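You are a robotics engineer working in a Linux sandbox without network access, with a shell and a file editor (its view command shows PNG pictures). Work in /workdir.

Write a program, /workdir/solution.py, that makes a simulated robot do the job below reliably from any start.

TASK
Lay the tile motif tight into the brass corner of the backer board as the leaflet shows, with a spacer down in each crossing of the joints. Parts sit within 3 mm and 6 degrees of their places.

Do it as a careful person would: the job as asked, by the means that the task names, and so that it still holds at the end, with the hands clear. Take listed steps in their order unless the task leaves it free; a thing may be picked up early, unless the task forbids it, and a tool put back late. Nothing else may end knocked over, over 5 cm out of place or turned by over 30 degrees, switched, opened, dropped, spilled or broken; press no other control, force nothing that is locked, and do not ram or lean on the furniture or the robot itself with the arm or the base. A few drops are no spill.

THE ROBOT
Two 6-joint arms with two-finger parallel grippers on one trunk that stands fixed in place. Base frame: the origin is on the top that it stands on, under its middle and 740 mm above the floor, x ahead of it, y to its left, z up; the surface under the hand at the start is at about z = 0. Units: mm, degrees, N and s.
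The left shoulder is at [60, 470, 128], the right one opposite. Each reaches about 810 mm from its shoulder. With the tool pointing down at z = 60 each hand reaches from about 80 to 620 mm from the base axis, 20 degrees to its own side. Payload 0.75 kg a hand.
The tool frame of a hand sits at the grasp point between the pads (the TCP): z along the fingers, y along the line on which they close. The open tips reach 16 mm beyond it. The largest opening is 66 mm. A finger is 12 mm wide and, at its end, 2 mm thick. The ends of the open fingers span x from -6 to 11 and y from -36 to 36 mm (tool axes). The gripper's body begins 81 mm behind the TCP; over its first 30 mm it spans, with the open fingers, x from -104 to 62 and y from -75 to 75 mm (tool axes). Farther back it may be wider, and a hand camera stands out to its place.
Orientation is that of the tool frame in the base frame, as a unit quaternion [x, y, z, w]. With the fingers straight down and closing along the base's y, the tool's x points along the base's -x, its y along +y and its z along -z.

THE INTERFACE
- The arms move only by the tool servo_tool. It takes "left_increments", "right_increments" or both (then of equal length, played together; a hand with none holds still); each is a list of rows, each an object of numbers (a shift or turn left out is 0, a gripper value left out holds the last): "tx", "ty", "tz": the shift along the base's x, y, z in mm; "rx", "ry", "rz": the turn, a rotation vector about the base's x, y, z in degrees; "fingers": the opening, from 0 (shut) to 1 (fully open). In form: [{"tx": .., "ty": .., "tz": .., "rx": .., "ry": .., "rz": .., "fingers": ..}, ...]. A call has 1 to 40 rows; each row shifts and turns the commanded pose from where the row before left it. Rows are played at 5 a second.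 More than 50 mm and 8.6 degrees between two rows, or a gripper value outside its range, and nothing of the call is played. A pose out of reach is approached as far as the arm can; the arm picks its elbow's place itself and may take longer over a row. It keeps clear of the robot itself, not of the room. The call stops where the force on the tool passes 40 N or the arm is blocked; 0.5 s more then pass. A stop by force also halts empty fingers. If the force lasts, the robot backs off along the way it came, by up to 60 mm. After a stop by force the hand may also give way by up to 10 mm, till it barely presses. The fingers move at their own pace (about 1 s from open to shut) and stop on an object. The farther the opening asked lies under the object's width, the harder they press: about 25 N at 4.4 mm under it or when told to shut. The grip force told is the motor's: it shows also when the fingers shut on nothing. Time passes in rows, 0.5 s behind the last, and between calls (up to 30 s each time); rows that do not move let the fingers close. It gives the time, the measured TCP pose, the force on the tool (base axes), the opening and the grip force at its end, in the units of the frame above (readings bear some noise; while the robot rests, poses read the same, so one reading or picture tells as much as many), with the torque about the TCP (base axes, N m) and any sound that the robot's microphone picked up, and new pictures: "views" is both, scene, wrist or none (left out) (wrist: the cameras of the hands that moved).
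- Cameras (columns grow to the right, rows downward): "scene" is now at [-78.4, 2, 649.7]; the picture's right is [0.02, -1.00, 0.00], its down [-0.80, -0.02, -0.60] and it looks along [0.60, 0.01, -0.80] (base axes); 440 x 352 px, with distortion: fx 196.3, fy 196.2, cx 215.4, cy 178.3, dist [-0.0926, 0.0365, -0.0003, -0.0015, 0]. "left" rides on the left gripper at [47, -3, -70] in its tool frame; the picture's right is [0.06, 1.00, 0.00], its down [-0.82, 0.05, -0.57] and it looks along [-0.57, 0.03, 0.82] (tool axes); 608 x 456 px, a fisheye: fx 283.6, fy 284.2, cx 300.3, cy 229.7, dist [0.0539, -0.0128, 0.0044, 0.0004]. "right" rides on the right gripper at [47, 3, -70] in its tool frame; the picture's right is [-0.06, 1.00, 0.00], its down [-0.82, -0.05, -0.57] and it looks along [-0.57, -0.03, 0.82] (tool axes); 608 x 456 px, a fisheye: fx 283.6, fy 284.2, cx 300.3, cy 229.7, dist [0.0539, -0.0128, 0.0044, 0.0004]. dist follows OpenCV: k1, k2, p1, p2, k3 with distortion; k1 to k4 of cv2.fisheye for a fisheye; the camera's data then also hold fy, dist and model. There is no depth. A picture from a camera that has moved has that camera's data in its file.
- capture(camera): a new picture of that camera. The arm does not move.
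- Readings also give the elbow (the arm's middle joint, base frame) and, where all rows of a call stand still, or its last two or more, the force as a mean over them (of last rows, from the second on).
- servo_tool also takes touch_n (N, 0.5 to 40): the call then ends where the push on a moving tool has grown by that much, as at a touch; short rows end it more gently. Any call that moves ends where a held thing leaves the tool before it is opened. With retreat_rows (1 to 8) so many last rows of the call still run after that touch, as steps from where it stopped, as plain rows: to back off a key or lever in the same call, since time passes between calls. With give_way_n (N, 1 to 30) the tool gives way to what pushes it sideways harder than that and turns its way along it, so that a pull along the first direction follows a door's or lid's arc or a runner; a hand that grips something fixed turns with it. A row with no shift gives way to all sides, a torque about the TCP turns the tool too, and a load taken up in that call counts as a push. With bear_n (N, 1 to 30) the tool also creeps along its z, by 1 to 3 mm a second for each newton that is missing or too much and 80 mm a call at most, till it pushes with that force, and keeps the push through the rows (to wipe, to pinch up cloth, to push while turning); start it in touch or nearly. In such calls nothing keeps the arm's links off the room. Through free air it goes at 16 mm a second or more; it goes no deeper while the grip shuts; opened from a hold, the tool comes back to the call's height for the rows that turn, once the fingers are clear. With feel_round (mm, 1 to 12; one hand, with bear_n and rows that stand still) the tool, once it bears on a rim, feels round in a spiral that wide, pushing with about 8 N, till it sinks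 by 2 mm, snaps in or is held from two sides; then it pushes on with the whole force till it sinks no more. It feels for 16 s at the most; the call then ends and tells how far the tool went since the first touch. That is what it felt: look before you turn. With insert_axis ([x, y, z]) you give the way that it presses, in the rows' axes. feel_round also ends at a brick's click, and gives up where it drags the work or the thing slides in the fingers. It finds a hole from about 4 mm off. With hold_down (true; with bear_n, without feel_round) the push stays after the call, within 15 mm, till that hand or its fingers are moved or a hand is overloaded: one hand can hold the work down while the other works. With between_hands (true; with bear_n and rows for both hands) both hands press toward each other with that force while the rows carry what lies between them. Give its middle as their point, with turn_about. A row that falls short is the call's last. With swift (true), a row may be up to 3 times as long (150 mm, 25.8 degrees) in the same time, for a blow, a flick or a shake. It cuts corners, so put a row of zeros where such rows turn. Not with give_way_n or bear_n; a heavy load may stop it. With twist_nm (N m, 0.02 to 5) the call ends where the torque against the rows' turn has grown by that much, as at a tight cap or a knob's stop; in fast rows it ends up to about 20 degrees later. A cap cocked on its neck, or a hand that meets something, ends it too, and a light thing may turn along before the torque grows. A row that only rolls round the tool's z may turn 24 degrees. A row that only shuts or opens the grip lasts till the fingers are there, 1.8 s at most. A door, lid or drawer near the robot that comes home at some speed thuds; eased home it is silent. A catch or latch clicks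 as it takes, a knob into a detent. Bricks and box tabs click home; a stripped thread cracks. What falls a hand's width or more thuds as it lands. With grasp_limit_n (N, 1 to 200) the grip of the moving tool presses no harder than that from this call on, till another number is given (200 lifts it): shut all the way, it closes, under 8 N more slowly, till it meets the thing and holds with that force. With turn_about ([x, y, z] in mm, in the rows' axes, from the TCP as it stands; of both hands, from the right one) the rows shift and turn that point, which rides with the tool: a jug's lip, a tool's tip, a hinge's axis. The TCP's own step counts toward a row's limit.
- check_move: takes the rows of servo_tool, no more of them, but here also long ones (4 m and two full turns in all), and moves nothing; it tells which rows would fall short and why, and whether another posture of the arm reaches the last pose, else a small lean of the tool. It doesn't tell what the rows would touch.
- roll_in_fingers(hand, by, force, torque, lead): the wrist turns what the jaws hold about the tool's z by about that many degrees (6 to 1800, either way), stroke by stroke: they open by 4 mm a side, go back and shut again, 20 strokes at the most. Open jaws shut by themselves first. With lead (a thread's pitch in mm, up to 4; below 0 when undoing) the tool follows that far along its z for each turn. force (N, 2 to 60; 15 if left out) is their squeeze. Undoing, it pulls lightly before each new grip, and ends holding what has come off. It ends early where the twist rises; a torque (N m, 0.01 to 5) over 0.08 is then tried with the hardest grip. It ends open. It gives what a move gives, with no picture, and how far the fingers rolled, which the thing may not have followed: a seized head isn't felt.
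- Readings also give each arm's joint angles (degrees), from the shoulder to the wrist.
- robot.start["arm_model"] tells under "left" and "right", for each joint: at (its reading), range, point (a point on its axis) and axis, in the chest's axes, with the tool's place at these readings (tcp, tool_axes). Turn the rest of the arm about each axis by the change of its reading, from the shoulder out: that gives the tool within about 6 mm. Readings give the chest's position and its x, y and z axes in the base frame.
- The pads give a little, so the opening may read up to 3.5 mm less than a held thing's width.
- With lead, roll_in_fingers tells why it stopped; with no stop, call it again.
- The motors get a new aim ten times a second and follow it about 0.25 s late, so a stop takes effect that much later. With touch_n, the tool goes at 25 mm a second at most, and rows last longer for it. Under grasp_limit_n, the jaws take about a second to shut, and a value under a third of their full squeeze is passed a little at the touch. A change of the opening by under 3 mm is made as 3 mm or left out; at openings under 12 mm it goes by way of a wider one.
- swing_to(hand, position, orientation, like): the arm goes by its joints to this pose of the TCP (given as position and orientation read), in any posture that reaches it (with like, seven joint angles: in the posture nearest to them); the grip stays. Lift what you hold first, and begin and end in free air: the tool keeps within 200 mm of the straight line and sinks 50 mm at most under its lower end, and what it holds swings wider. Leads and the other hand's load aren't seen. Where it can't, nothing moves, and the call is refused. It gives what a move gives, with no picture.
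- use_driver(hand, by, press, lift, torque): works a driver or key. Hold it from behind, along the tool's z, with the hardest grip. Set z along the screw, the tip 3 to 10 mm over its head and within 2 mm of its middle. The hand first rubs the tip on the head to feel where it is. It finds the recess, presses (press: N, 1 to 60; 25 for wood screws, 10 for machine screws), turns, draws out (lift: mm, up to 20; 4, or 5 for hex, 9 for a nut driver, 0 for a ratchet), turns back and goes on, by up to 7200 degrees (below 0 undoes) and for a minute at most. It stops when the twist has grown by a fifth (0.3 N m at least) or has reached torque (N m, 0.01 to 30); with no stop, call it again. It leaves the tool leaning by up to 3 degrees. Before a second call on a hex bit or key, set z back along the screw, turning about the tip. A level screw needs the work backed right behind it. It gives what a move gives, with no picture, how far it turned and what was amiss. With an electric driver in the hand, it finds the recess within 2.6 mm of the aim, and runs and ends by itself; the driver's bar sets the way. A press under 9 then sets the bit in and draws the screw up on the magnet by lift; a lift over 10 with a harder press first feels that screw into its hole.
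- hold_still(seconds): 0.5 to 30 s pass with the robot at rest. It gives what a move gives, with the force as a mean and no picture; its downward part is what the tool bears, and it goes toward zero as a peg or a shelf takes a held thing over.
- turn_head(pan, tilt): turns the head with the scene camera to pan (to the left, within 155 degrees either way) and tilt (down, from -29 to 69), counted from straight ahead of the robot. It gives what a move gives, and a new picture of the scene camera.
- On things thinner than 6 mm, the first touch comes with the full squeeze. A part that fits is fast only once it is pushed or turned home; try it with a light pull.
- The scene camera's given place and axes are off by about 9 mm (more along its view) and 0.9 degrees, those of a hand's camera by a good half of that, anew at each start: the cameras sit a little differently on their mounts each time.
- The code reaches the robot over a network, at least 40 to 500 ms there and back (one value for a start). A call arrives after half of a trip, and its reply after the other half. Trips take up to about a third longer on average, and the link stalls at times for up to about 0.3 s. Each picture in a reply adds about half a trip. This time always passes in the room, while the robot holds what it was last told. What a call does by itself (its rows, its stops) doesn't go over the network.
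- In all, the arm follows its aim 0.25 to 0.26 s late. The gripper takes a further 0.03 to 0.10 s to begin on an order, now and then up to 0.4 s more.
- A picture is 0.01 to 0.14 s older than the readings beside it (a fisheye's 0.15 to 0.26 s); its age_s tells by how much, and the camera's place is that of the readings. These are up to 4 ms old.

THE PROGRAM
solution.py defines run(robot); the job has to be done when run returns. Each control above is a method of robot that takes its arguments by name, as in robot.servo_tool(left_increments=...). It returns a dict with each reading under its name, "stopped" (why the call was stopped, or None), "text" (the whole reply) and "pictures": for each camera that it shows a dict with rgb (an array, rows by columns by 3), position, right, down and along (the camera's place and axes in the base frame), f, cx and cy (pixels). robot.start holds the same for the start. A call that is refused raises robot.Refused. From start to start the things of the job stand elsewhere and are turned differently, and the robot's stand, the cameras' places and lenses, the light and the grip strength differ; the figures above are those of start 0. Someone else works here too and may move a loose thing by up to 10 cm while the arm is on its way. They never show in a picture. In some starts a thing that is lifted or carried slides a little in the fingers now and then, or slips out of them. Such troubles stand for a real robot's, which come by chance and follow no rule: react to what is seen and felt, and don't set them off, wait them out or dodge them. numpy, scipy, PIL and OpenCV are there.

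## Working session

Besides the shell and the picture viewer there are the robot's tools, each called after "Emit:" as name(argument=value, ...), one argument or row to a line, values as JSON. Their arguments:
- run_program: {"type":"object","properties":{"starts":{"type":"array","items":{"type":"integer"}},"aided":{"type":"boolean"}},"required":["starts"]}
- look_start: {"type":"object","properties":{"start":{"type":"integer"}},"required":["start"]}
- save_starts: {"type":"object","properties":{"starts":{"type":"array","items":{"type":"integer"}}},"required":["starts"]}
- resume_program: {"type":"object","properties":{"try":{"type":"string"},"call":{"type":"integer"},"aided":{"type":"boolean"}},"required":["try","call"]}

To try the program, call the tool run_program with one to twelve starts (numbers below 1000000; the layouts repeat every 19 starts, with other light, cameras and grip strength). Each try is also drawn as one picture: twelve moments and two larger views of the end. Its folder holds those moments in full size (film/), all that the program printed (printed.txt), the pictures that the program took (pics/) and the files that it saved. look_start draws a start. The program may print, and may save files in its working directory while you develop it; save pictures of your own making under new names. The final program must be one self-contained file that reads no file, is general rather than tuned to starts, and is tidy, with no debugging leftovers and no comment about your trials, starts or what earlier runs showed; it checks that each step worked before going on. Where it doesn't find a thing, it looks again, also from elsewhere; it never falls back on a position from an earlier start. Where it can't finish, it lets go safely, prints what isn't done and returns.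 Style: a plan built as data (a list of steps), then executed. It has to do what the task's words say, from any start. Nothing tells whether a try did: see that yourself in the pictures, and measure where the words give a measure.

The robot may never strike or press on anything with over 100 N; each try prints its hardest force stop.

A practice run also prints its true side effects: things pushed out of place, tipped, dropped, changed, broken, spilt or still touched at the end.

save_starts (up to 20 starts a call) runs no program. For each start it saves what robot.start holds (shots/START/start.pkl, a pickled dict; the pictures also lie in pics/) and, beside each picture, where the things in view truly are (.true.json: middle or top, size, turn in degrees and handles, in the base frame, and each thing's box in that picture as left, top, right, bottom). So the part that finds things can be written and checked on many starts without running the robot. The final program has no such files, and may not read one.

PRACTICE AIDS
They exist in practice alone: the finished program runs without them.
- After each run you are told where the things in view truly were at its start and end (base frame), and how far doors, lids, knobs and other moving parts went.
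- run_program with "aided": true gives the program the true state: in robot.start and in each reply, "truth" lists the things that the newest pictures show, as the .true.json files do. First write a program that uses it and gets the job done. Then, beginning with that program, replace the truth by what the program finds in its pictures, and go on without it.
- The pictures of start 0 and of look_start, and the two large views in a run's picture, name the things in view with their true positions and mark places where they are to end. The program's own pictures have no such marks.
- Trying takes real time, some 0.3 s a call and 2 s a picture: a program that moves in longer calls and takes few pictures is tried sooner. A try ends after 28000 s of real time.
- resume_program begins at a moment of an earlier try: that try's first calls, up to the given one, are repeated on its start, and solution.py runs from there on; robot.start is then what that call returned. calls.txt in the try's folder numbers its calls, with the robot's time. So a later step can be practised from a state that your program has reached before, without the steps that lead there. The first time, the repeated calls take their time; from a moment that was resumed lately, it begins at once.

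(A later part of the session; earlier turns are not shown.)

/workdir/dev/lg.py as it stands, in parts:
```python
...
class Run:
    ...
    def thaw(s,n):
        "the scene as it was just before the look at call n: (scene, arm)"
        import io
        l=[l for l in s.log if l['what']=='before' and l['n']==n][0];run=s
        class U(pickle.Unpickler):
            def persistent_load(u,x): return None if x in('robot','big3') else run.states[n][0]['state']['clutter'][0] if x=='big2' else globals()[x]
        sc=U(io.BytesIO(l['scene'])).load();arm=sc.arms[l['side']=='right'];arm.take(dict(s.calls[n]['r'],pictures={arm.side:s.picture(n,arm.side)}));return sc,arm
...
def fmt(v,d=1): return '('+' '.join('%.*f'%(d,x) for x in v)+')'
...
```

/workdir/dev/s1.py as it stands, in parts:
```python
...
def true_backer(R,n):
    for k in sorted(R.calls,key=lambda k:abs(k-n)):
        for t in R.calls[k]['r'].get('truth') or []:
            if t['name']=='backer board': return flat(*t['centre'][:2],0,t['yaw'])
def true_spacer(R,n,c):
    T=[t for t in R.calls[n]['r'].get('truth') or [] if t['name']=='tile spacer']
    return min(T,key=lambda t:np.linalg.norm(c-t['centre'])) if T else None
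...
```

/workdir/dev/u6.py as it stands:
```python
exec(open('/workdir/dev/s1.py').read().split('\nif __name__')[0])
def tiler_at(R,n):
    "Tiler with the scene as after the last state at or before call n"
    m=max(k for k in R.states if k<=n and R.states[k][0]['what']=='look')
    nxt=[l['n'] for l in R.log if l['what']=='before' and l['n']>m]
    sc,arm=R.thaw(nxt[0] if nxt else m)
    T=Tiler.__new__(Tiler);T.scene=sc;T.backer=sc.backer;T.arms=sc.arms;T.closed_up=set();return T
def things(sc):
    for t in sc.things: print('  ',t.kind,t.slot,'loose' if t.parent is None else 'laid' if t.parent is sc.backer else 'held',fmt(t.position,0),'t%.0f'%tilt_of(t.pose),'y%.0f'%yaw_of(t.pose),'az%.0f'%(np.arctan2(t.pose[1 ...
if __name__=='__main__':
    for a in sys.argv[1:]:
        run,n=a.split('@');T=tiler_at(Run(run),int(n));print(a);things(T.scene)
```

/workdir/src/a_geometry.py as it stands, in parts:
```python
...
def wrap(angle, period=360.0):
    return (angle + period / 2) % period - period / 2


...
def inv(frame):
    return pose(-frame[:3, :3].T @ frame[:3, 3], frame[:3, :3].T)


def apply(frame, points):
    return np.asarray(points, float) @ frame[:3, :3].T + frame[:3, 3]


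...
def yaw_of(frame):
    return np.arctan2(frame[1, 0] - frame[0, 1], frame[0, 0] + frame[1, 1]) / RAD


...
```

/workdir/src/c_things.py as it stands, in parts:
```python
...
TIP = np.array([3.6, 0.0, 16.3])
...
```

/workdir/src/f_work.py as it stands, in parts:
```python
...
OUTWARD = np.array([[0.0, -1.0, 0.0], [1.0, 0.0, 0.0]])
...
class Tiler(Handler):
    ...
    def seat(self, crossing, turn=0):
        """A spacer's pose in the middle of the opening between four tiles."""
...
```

View /workdir/view/a.png

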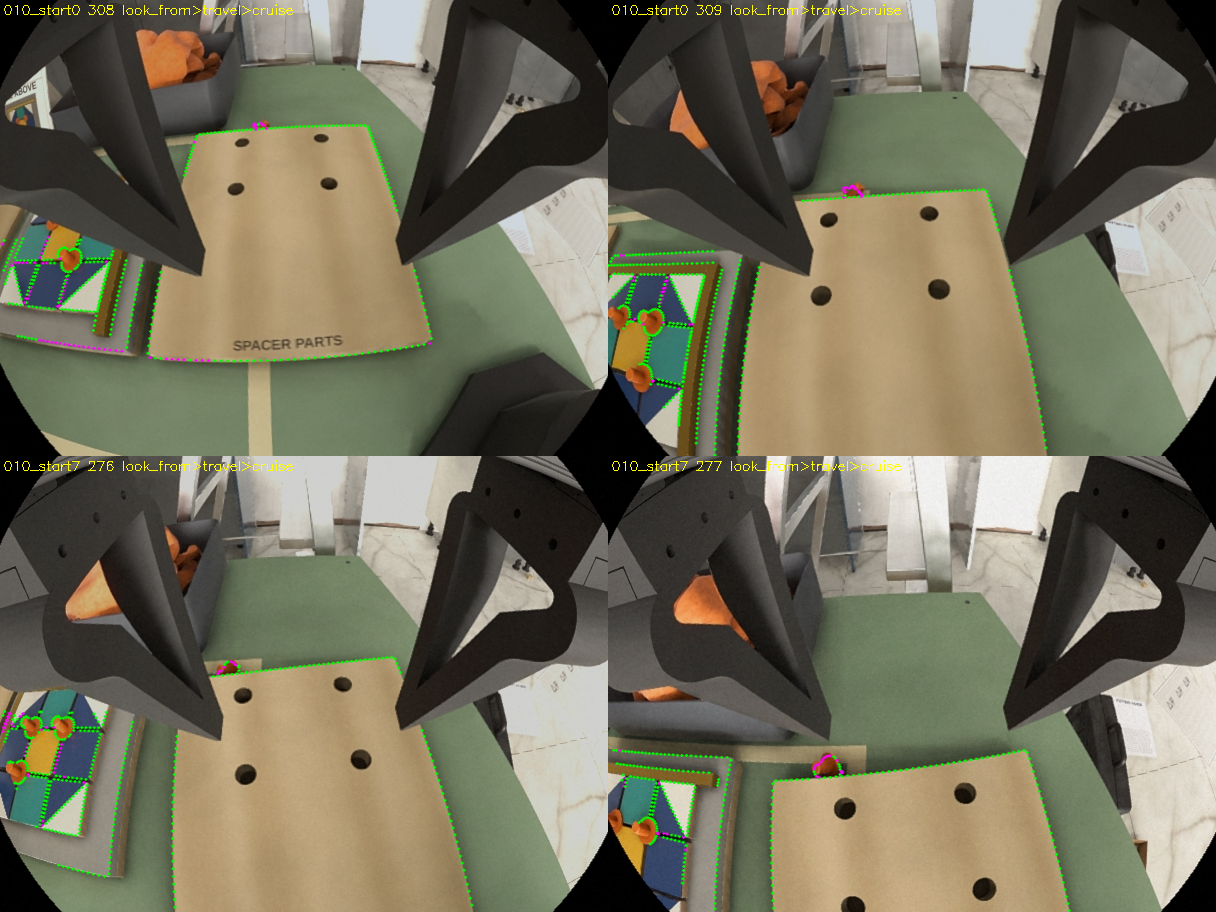

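```bash
cd /workdir && python3 dev/lg.py tr 010:0 302 305 | cut -c1-150; python3 dev/lg.py tr 010:3 294 296 | cut -c1-150;python3 dev/lg.py tr 010:3 307 308 | cut -c1-150; python3 - <<'E'
exec(open('/workdir/dev/lg.py').read().split('if __name__')[0])
for run,n in(('010:0',305),('010:7',277),('010:3',296),('010:3',308)):
    print([(t['centre'],t['tilt']) for t in Run(run).calls[n]['r']['truth'] if t['name']=='tile spacer' and t['centre'][2]!=41])
E
python3 dev/lg.py im 010:0@304,305 010:3@296,308
```

```text
302 r let_go r2 o21.8 g0 F(1 5 1) 
303 r let_go r8 o21.8 g0 F(0 -1 -3) tip(-29.8 -25.8 67.3) B28/91 sp/b(-27.4 -27.7 36.4) y0.0 t0.4 26/59 m0.81
304 r cruise r18 o35.6 g0 F(1 -0 3) tip(-180.1 228.3 46.6) B21/54 sp/l(-178.0 216.8 9.1) y25.0 t43.0 22/27 m0.86
305 r cruise r23 o35.6 g0 F(1 0 2) tip(-182.3 239.7 40.0) B55/89 sp/l(-180.2 218.3 12.0) y3.7 t117.3 22/27 m0.86
   !! no hand can right a spacer
294 r let_go r2 o21.7 g0 F(1 4 2) 
295 r let_go r8 o21.7 g0 F(1 2 -3) tip(-28.7 -24.9 63.4) B44/128 sp/b(-26.7 -26.8 36.4) y0.0 t0.2 26/55 m0.86
296 r cruise r19 o35.7 g0 F(2 0 3) tip(322.0 145.8 57.4) B9/33 sp/l(220.5 119.5 30.9) y24.1 t1.1 22/24 m0.92
   !! a spacer part is not where it was
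307 l cruise r11 o66.1 g0 F(6 -1 2) 
308 r cruise r13 o35.7 g0 F(-3 -4 2) tip(206.0 109.8 62.5) B0/0 sp/l(204.9 110.9 23.4) y0.8 t0.1 16/16 m0.83
   !! a spacer part is not where it was
[([488.0, -241.0, 13.0], 54)]
[([479.0, -220.0, 13.0], 44)]
[([400.0, -170.0, 29.0], 0)]
[([400.0, -170.0, 29.0], 0)]
```

View /workdir/view/a.png

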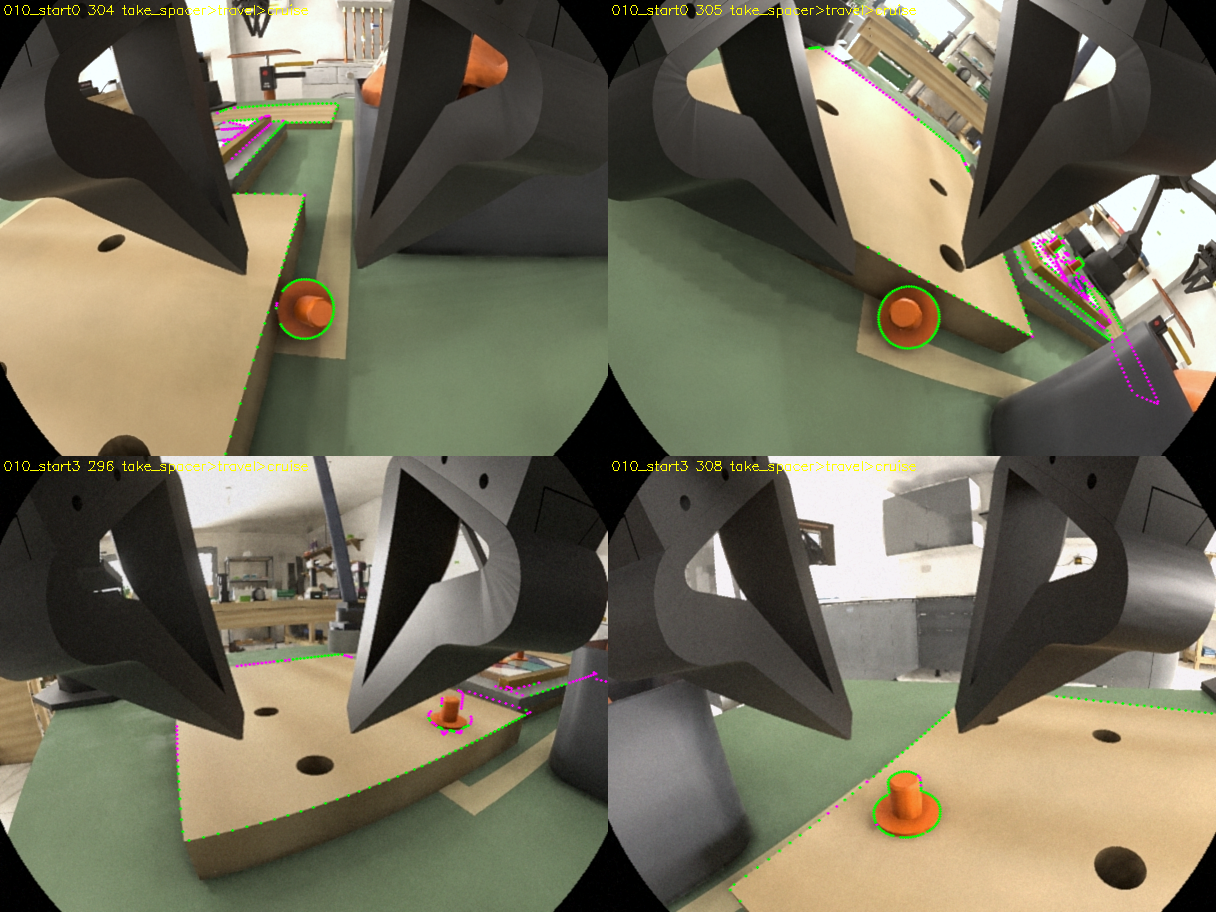

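```bash
cd /workdir && python3 dev/lg.py tr 010:18 250 289 | cut -c1-150 | grep tip | sed 's/ o10.. g3. / /'; python3 dev/lg.py crop 010:18@256,260,264,270,280,286
```

```text
250 l lower r3 F(-7 6 0) tip(-29.1 24.8 56.0) B44/143 sp/l(-23.4 26.6 46.3) y-0.3 t6.1 16/58 m0.77
251 l lower r3 F(9 -7 -1) tip(-32.6 24.9 59.0) B81/137 sp/l(-27.9 26.4 48.7) y-0.0 t0.5 17/53 m0.75
252 l lower r3 F(7 -6 -1) tip(-31.4 24.7 57.6) B77/138 sp/l(-26.7 26.1 47.2) y0.1 t0.3 19/53 m0.72
253 l sink r5 F(8 -6 5) tip(-31.6 25.6 49.3) B44/131 sp/l(-27.1 27.1 38.8) y0.5 t1.4 15/55 m0.61
254 l sink r3 F(-6 5 3) tip(-31.4 26.2 49.3) B41/132 sp/l(-26.7 27.6 38.8) y0.1 t0.5 20/55 m0.61
255 l sink r3 F(7 -6 8) tip(-31.2 26.6 49.2) B44/130 sp/l(-26.5 28.0 38.7) y0.2 t0.6 21/54 m0.62
257 l lower r3 F(-5 4 -1) tip(-32.6 25.1 57.7) B75/137 sp/l(-27.8 26.5 47.3) y-0.2 t0.2 19/53 m0.73
258 l sink r5 F(4 -1 7) tip(-31.4 24.1 49.2) B48/133 sp/l(-26.6 25.5 38.7) y0.0 t0.2 19/55 m0.61
259 l sink r3 F(6 -3 10) tip(-31.3 24.8 49.1) B41/133 sp/l(-26.6 26.2 38.6) y0.3 t0.5 18/55 m0.63
260 l sink r3 F(5 -3 9) tip(-31.2 25.6 49.1) B44/132 sp/l(-26.5 27.1 38.6) y0.2 t1.1 16/54 m0.63
262 l lower r3 F(-5 4 -0) tip(-32.2 26.4 56.7) B80/134 sp/l(-27.6 27.9 46.3) y-0.1 t1.2 16/53 m0.75
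263 l lower r3 F(2 -3 1) tip(-31.2 24.3 55.2) B65/135 sp/l(-26.3 25.8 44.8) y-0.1 t0.5 21/54 m0.72
264 l sink r4 F(8 -5 10) tip(-32.4 25.3 49.1) B47/131 sp/l(-27.8 27.0 38.7) y0.3 t1.6 18/54 m0.63
265 l sink r3 F(-6 7 4) tip(-32.2 25.9 49.1) B43/131 sp/l(-27.4 27.4 38.7) y-0.1 t0.4 0/42 m0.65
266 l sink r3 F(8 -5 10) tip(-32.0 26.4 49.1) B40/131 sp/l(-27.2 27.9 38.6) y0.4 t0.3 18/56 m0.63
268 l lower r3 F(5 -4 1) tip(-31.0 25.2 52.7) B41/133 sp/l(-26.1 26.6 42.2) y0.2 t0.2 15/52 m0.75
269 l lower r3 F(-6 4 -0) tip(-32.6 25.6 56.4) B67/135 sp/l(-27.7 27.0 46.0) y-0.2 t0.3 17/53 m0.75
270 l sink r4 F(6 -5 8) tip(-32.6 25.0 49.1) B46/132 sp/l(-27.8 26.6 38.7) y0.4 t0.7 17/53 m0.65
271 l sink r3 F(6 -4 10) tip(-32.4 25.3 49.1) B48/131 sp/l(-27.6 26.9 38.6) y0.4 t0.9 17/54 m0.65
272 l sink r3 F(5 -4 7) tip(-31.8 26.0 49.1) B44/131 sp/l(-26.9 27.6 38.6) y0.2 t1.1 16/53 m0.63
274 l lower r3 F(3 -4 1) tip(-32.9 25.9 55.5) B67/135 sp/l(-28.1 27.6 45.0) y-0.1 t1.1 17/54 m0.72
275 l sink r4 F(8 -4 9) tip(-31.9 26.8 49.1) B45/130 sp/l(-27.1 28.6 38.6) y0.1 t1.4 18/53 m0.65
276 l sink r3 F(5 -5 8) tip(-31.3 27.1 49.1) B42/129 sp/l(-26.6 28.8 38.6) y0.1 t1.4 18/53 m0.64
277 l sink r3 F(4 -4 5) tip(-31.3 27.1 49.1) B41/129 sp/l(-26.5 28.9 38.6) y0.1 t1.5 17/54 m0.65
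279 l lower r3 F(0 -1 0) tip(-31.4 26.8 55.1) B67/132 sp/l(-26.5 28.6 44.6) y-0.1 t1.2 16/54 m0.73
280 l sink r4 F(6 -4 8) tip(-31.5 25.4 49.1) B41/132 sp/l(-26.6 27.1 38.6) y0.7 t1.2 21/54 m0.68
281 l sink r3 F(-6 7 4) tip(-31.6 25.9 49.0) B43/131 sp/l(-26.6 27.4 38.6) y0.3 t0.1 0/40 m0.67
282 l sink r3 F(10 -5 10) tip(-31.5 26.1 49.0) B47/131 sp/l(-26.5 27.6 38.5) y0.2 t0.2 16/54 m0.67
284 l lower r3 F(3 -4 1) tip(-31.6 26.4 56.7) B65/133 sp/l(-26.5 27.9 46.3) y0.2 t0.3 17/53 m0.75
285 l sink r5 F(8 -4 10) tip(-31.0 25.7 49.0) B42/131 sp/l(-25.9 27.3 38.6) y0.2 t0.5 0/41 m0.67
286 l sink r3 F(4 -1 9) tip(-30.8 26.0 49.0) B39/130 sp/l(-25.8 27.6 38.6) y0.2 t0.7 19/55 m0.67
287 l sink r3 F(5 -4 9) tip(-30.6 26.4 49.1) B42/130 sp/l(-25.6 28.1 38.6) y-0.1 t0.9 0/42 m0.66
288 l sink r4 F(-4 3 -1) tip(-31.1 26.4 58.5) B42/130 sp/l(-26.0 28.0 48.0) y-0.1 t0.6 0/42 m0.66Traceback (most recent call last):
  File "/workdir/dev/lg.py", line 64, in <module>
    ims+=[R.image(int(n),*((2,100) if 'crop' in cmd else (1,None)),raw='raw' in cmd) for n in ns.split(',')]
          ~~~~~~~^^^^^^^^^^^^^^^^^^^^^^^^^^^^^^^^^^^^^^^^^^^^^^^^^^^^^^^^^^^^^^^^^^^
  File "/workdir/dev/lg.py", line 21, in image
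    v,B,T,a=s.scene(n,which);im=cv2.resize(np.clip(v.rgb,0,255).astype('uint8'),None,fx=z,fy=z,interpolation=cv2.INTER_CUBIC)
            ~~~~~~~^^^^^^^^^
  File "/workdir/dev/lg.py", line 13, in scene
    st=s.states[n][which]['state'];side=s.states[n][0]['side'];a=st['arms'][side]
       ~~~~~~~~^^^
KeyError: 256
```

```bash
cd /workdir && python3 - <<'E'
exec(open('/workdir/dev/lg.py').read().split('if __name__')[0])
R=Run('010:18')
for n in (249,253,259,264,275,286,310,320,330):
    print(n,[(t['centre'],t['tilt'],t['yaw']) for t in R.calls[n]['r'].get('truth',[]) if t['name']=='tile spacer' and t['centre'][1]>0])
print([(t['name'][:2],t['centre'],t['yaw']) for t in R.calls[249]['r'].get('truth',[]) if t['name'].endswith(('tile','backer board'))])
E
python3 dev/lg.py tr 010:18 241 249 | cut -c1-150; python3 dev/lg.py crop 010:18@245,247,252,253,264,320
```

```text
249 [([331.0, 53.0, 52.0], 1, -175.0)]
253 [([339.0, 54.0, 48.0], 2, -174.0)]
259 [([339.0, 54.0, 48.0], 1, -174.0)]
264 [([340.0, 54.0, 48.0], 2, -174.0)]
275 [([340.0, 52.0, 48.0], 1, -174.0)]
286 [([338.0, 53.0, 48.0], 1, -174.0)]
310 [([329.0, 50.0, 71.0], 1, -175.0)]
320 [([332.0, 48.0, 49.0], 1, -176.0)]
330 [([332.0, 48.0, 52.0], 0, -176.0)]
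[('ba', [303.0, 76.0, 18.0], -176.0), ('co', [360.0, 27.0, 31.0], -176.0), ('pl', [299.0, 130.0, 31.0], 4.0), ('co', [245.0, 127.0, 31.0], 4.0), ('pl', [356.0, 81.0, 31.0], -86.0), ('pl', [303.0, 77.0, 31.0], -86.0), ('pl', [249.0, 73.0, 31.0], -86.0), ('co', [352.0, 134.0, 31.0], -86.0), ('pl', [307.0, 23.0, 31.0], -176.0), ('co', [253.0, 19.0, 31.0], 94.0)]
241 l take_spac r4 o20.9 g0 F(-2 6 1) tip(24.0 221.3 42.8) B0/0 sp/l(21.7 228.8 23.7) y-1.2 t0.4 33/33 m0.95
242 l close_on r6 o20.9 g0 F(-4 9 1) 
243 l close_on r2 o10.6 g34 F(-2 6 2) 
244 l close_on r6 o10.6 g32 F(3 -6 -1) tip(20.8 231.7 62.7) B0/0 sp/l(21.6 228.8 56.8) y3.2 t0.6 69/75 m0.91
245 l cruise r13 o10.6 g33 F(-7 5 -1) tip(-22.8 26.6 70.8) B91/134 sp/l(-25.7 25.9 64.9) y0.0 t0.7 15/54 m0.70
246 l lower r6 o10.6 g33 F(2 -2 1) tip(-22.6 25.6 50.1) B40/116 sp/l(-25.5 25.1 44.3) y-0.1 t1.0 19/59 m0.65
247 l lower r3 o10.6 g33 F(-3 4 -2) tip(-23.8 27.6 50.9) B51/114 sp/l(-26.8 27.0 45.0) y0.3 t1.3 17/58 m0.65
248 l sink r4 o10.6 g33 F(-8 8 -0) tip(-23.1 26.6 42.3) B38/95 sp/l(-22.5 27.1 33.1) y-0.3 t5.9 19/61 m0.53
249 l sink r5 o10.6 g33 F(-6 4 -1) Traceback (most recent call last):
  File "/workdir/dev/lg.py", line 64, in <module>
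    ims+=[R.image(int(n),*((2,100) if 'crop' in cmd else (1,None)),raw='raw' in cmd) for n in ns.split(',')]
          ~~~~~~~^^^^^^^^^^^^^^^^^^^^^^^^^^^^^^^^^^^^^^^^^^^^^^^^^^^^^^^^^^^^^^^^^^^
  File "/workdir/dev/lg.py", line 21, in image
    v,B,T,a=s.scene(n,which);im=cv2.resize(np.clip(v.rgb,0,255).astype('uint8'),None,fx=z,fy=z,interpolation=cv2.INTER_CUBIC)
            ~~~~~~~^^^^^^^^^
  File "/workdir/dev/lg.py", line 13, in scene
    st=s.states[n][which]['state'];side=s.states[n][0]['side'];a=st['arms'][side]
       ~~~~~~~~^^^
KeyError: 320
```

```bash
cd /workdir && python3 dev/lg.py crop 010:18@244,245,247,248,253,264
```

```text
(no output)
```

View /workdir/view/a.png

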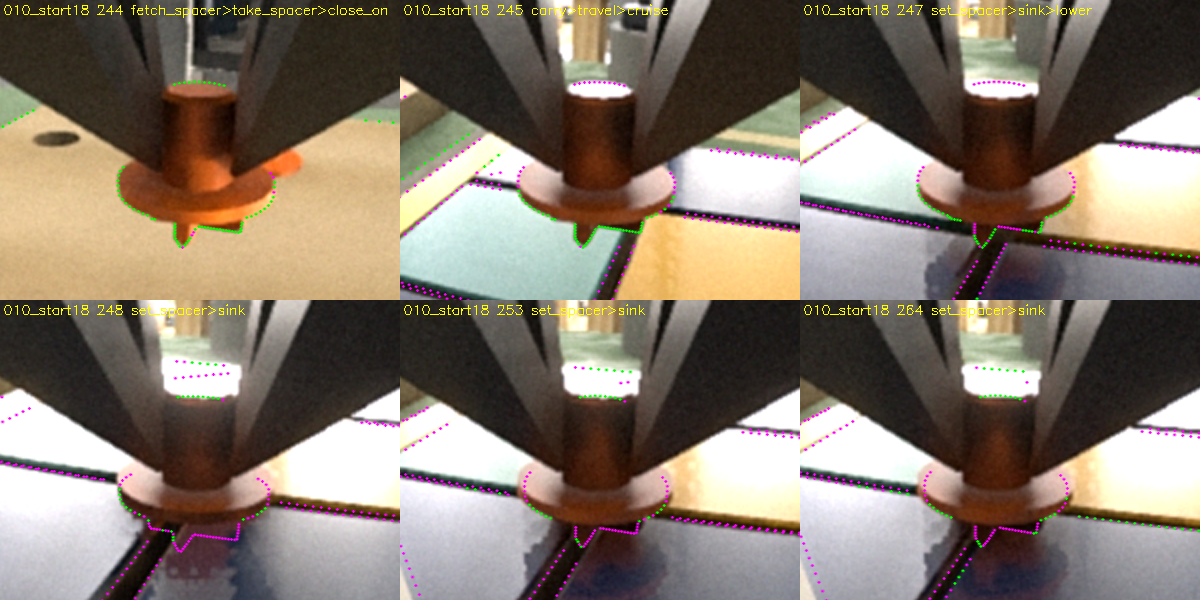

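```bash
cd /workdir && python3 dev/lg.py tr 010:15 296 312 | cut -c1-150 | grep tip | sed 's/ o10.. g3. / /'; python3 dev/lg.py tr 010:2 252 261 | cut -c1-150 | grep tip | sed 's/ o10.. g3. / /';python3 - <<'E'
exec(open('/workdir/dev/s1.py').read().split('\nif __name__')[0])
for run,ns in(('010:15',range(296,312)),('010:2',range(252,262))):
  R=Run(run)
  for n in ns:
    if n in R.states:
        st=R.states[n][0]['state'];B=true_backer(R,n);c=apply(B@inv(st['boards'][0])@st['arms'][R.states[n][0]['side']]['pose'],TIP);t=true_spacer(R,n,c);print(n,fmt(apply(inv(B),t['centre'])-(0,0,5),0),t['tilt'],end=' | ')
  print()
E
```

```text
296 r let_go r8 o38.3 g0 F(0 1 -4) tip(327.9 156.0 53.1) B0/0 sp/l(329.0 163.5 32.6) y-34.9 t43.3 62/64 m0.97
297 r cruise r13 o35.4 g0 F(6 3 0) tip(318.9 163.0 70.9) B35/86 sp/l(326.5 167.2 32.8) y-38.8 t43.7 62/64 m0.97
298 r take_spac r4 o21.3 g0 F(2 -0 2) tip(317.5 165.2 51.7) B28/56 sp/l(326.3 167.6 32.9) y-38.8 t43.5 62/64 m0.97
301 r close_on r6 F(0 0 -3) tip(321.2 165.6 67.5) B28/70 sp/r(327.8 166.9 64.8) y-34.1 t44.4 68/73 m0.95
302 r cruise r19 F(-0 -9 -1) tip(30.3 -26.7 72.4) B41/77 sp/r(28.2 -28.9 65.6) y0.1 t0.2 25/57 m0.74
303 r lower r7 F(1 3 3) tip(31.5 -25.4 54.0) B40/65 sp/r(29.4 -27.6 47.2) y-0.0 t0.1 35/58 m0.77
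304 r sink r5 F(-2 -0 12) tip(31.6 -25.2 50.1) B39/60 sp/r(29.4 -27.4 43.3) y0.2 t0.4 34/57 m0.78
306 r lower r3 F(-0 -5 -0) tip(30.9 -25.8 52.2) B39/65 sp/r(28.7 -28.1 45.5) y0.1 t0.4 25/57 m0.75
307 r sink r4 F(-2 7 12) tip(29.6 -25.9 50.0) B38/61 sp/r(27.2 -28.2 43.4) y0.6 t1.5 34/58 m0.82
309 r lower r3 F(-1 -6 -2) tip(29.6 -24.1 52.7) B39/64 sp/r(27.2 -26.4 46.1) y0.4 t1.4 27/57 m0.77
310 r sink r5 F(-2 -9 7) tip(29.6 -25.2 49.9) B39/61 sp/r(27.2 -27.5 43.3) y0.4 t0.6 28/56 m0.82
312 r lower r3 F(-0 -4 -2) tip(31.2 -24.8 50.6) B39/61 sp/r(28.9 -27.2 44.0) y0.1 t0.3 22/54 m0.78
254 r close_on r6 F(-2 -1 -4) tip(227.6 62.8 62.5) B0/0 sp/r(225.8 61.9 55.3) y16.5 t0.9 50/63 m0.91
255 r cruise r10 F(-2 -7 1) tip(25.9 27.5 71.7) B50/149 sp/r(26.2 25.3 64.6) y-0.1 t0.3 13/52 m0.53
256 r lower r6 F(1 2 3) tip(26.3 26.8 53.0) B22/75 sp/r(26.5 24.6 45.9) y0.0 t0.3 18/54 m0.56
257 r lower r3 F(1 2 2) tip(27.4 27.9 52.0) B22/76 sp/r(27.7 25.7 44.8) y0.1 t0.2 29/57 m0.64
258 r lower r3 F(-3 -4 -0) tip(27.0 28.6 51.7) B21/75 sp/r(27.3 26.3 44.6) y0.0 t0.5 31/57 m0.78
259 r sink r4 F(-3 -5 2) tip(26.2 29.3 43.9) B22/50 sp/r(26.5 27.0 36.8) y0.1 t0.5 24/53 m0.80
261 r let_go r8 o21.7 g0 F(1 -0 -5) tip(27.7 30.2 67.1) B25/118 sp/l(26.5 26.9 36.6) y-0.8 t0.5 24/53 m0.80
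296 (324 168 32) 44 | 297 (324 168 32) 44 | 298 (324 168 32) 44 | 301 (325 167 63) 44 | 302 (29 -30 65) 1 | 303 (30 -27 47) 1 | 304 (29 -27 43) 1 | 306 (29 -27 45) 1 | 307 (28 -29 43) 2 | 309 (27 -27 46) 1 | 310 (27 -28 43) 1 | 
254 (226 61 56) 1 | 255 (26 25 64) 1 | 256 (27 24 46) 1 | 257 (28 25 45) 1 | 258 (27 26 44) 1 | 259 (26 27 37) 1 | 261 (26 27 36) 0 | 
```

```bash
cd /workdir && cat > dev/u7.py <<'E'
exec(open('/workdir/dev/u6.py').read().split('\nif __name__')[0])
def gaps(sc):
    T=sc.tiles;L=np.array([[OUTWARD@T[i,j].local[:3,3] for j in range(3)] for i in range(3)])
    return 'first '+fmt(L[0,:,0]+53.5)+fmt(L[:,0,1]+53.5)+' gaps '+fmt((np.diff(L[...,0],axis=0)-50).ravel())+fmt((np.diff(L[...,1],axis=1)-50).ravel())+' skew %.1f'%max(abs(wrap(yaw_of(t.local),90)) for t in T.values())
if __name__=='__main__':
  for d in sorted(glob.glob('/workdir/runs/%s_start*'%sys.argv[1])):
    R=Run(d.split('/')[-1]);ns=[l['n'] for l in R.log if l['what']=='before' and l['n'] in R.calls and R.calls[l['n']]['stack'][0].startswith('set_spacer')]
    if not ns: continue
    tries={}
    for n,l in R.calls.items():
        if l['stack'][-1:]==['sink'] and n in R.states and R.calls[n-1]['stack'][-1]=='lower': tries[l['stack'][0][11:]]=tries.get(l['stack'][0][11:],0)+1
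    print(d[-7:],gaps(R.thaw(ns[0])[0]),list(tries.values()))
E
python3 dev/u7.py 010; python3 - <<'E'
exec(open('/workdir/dev/u7.py').read().split('\nif __name__')[0])
R=Run('010:15')
for n in (301,304,310,326,340,355):
    T=tiler_at(R,n);print(n,gaps(T.scene),fmt((inv(T.backer.pose)@T.seat((1,1)))[:3,3]))
E
python3 dev/lg.py crop 010:15@303,304,310 010:2@255,258,261
```

```text
_start0 first (-0.8 0.5 0.3)(0.1 0.2 -0.1) gaps (3.1 3.7 3.7 5.6 3.8 4.1)(2.1 5.3 3.6 3.9 4.0 3.2) skew 1.1 [1, 1, 1]
start13 first (-0.4 -0.4 -0.3)(0.0 -0.5 0.2) gaps (3.9 4.2 3.1 4.2 3.7 5.1)(3.4 4.6 4.0 4.7 3.1 4.2) skew 1.0 [1, 1, 1, 1]
start14 first (0.4 -0.4 -0.3)(-0.9 -0.2 0.1) gaps (1.7 3.5 3.1 5.1 4.6 4.4)(3.9 4.9 4.2 3.8 4.1 4.0) skew 0.7 [1, 1, 1, 1]
start15 first (-0.3 -0.4 -0.6)(0.1 -0.4 0.0) gaps (4.2 4.1 4.4 2.9 3.1 4.2)(3.0 4.1 4.0 2.9 3.5 4.2) skew 0.3 [1, 6, 1, 10]
start16 first (-0.5 -0.5 -0.4)(-0.6 0.0 0.2) gaps (3.1 4.2 4.2 5.4 4.1 4.0)(4.2 3.9 3.7 3.6 4.0 3.4) skew 0.6 [2, 1, 1, 1]
start18 first (-0.2 0.8 0.3)(1.3 0.2 -0.1) gaps (4.2 3.6 3.6 4.3 3.8 4.1)(2.2 4.2 3.5 4.2 3.9 3.9) skew 0.6 [32]
_start2 first (-0.6 -0.3 -0.3)(-0.4 -0.4 0.3) gaps (4.1 3.5 4.5 4.2 4.7 2.7)(4.4 3.0 4.2 4.2 4.4 3.3) skew 0.3 [1, 2, 1, 1]
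_start3 first (-0.4 -0.8 -0.6)(0.7 -0.1 0.6) gaps (4.4 4.6 4.2 2.9 4.1 4.7)(3.0 4.6 3.4 4.4 2.3 4.3) skew 0.8 [1, 2, 2, 1]
_start7 first (-0.5 -0.5 -0.3)(-0.3 -0.1 0.0) gaps (3.6 4.2 4.5 4.8 4.0 3.4)(4.5 4.0 4.0 4.1 3.6 4.0) skew 0.4 [1, 1, 1]
_start9 first (0.3 -0.4 -0.4)(1.0 -0.5 0.0) gaps (3.5 4.2 4.1 4.0 4.0 4.0)(2.2 4.3 4.0 4.0 4.7 0.0) skew 0.5 [1, 1]
301 first (0.1 0.2 1.1)(0.5 -0.1 0.8) gaps (3.3 4.1 3.5 3.9 2.8 3.3)(4.8 3.0 6.0 3.5 3.9 2.9) skew 1.1 (28.4 -27.1 36.0)
304 first (-0.8 0.4 1.0)(-0.4 -0.1 1.4) gaps (4.0 3.3 3.5 4.6 5.0 3.0)(5.5 3.3 5.9 3.8 4.7 1.3) skew 1.6 (28.3 -27.1 36.0)
310 first (-1.0 0.6 0.8)(-0.6 -0.1 1.5) gaps (4.2 2.9 3.7 4.8 5.1 2.6)(5.7 3.2 5.9 3.7 4.6 1.1) skew 2.2 (28.2 -26.9 36.0)
326 first (-1.0 0.8 0.2)(-0.4 -0.1 2.1) gaps (4.0 2.0 4.3 5.4 5.7 1.4)(6.2 2.6 5.5 3.4 4.0 0.8) skew 2.2 (27.6 -26.5 36.0)
340 first (0.1 0.4 0.3)(0.3 0.1 2.3) gaps (3.9 2.5 3.7 4.0 5.3 1.8)(5.5 3.7 4.9 4.3 3.5 0.2) skew 2.8 (27.0 -26.0 36.0)
355 first (-0.8 0.7 0.2)(-0.1 0.1 1.6) gaps (4.4 2.1 4.1 4.7 5.6 1.5)(5.9 3.9 4.4 5.0 3.5 2.6) skew 3.2 (27.5 -26.0 36.0)
```

```bash
cd /workdir && ls && ls dev src && wc -l src/*.py
```

```text
dev
pics
runs
shots
solution.py
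src
start0
view
dev:
an1.py
an10.py
an11.py
an12.py
an13.py
an14.py
an15.py
an16.py
an17.py
an2.py
an3.py
an4.py
an5.py
an6.py
an7.py
an8.py
an9.py
build.py
cal.pkl
crop.py
dbg.py
ed.py
exp7.py
handeye.pkl
harness.py
kin.py
lg.py
lib0.py
lib1.py
m1.py
m2.py
m3.py
m4.py
mock.py
mon.py
mont.py
q1.py
q2.py
q3.py
q4.py
q5.py
r1.py
s1.py
s2.py
s3.py
s4.py
s5.py
s6.py
s7.py
s8.py
s9.py
t1.py
t2.py
t3.py
t4.py
t5.py
t6.py
u1.py
u2.py
u3.py
u4.py
u5.py
u6.py
u7.py
v0.py

src:
a_geometry.py
b_vision.py
c_things.py
d_arm.py
e_scene.py
f_work.py
g_plan.py
  131 src/a_geometry.py
  411 src/b_vision.py
  240 src/c_things.py
  301 src/d_arm.py
  360 src/e_scene.py
  597 src/f_work.py
   36 src/g_plan.py
 2076 total
```

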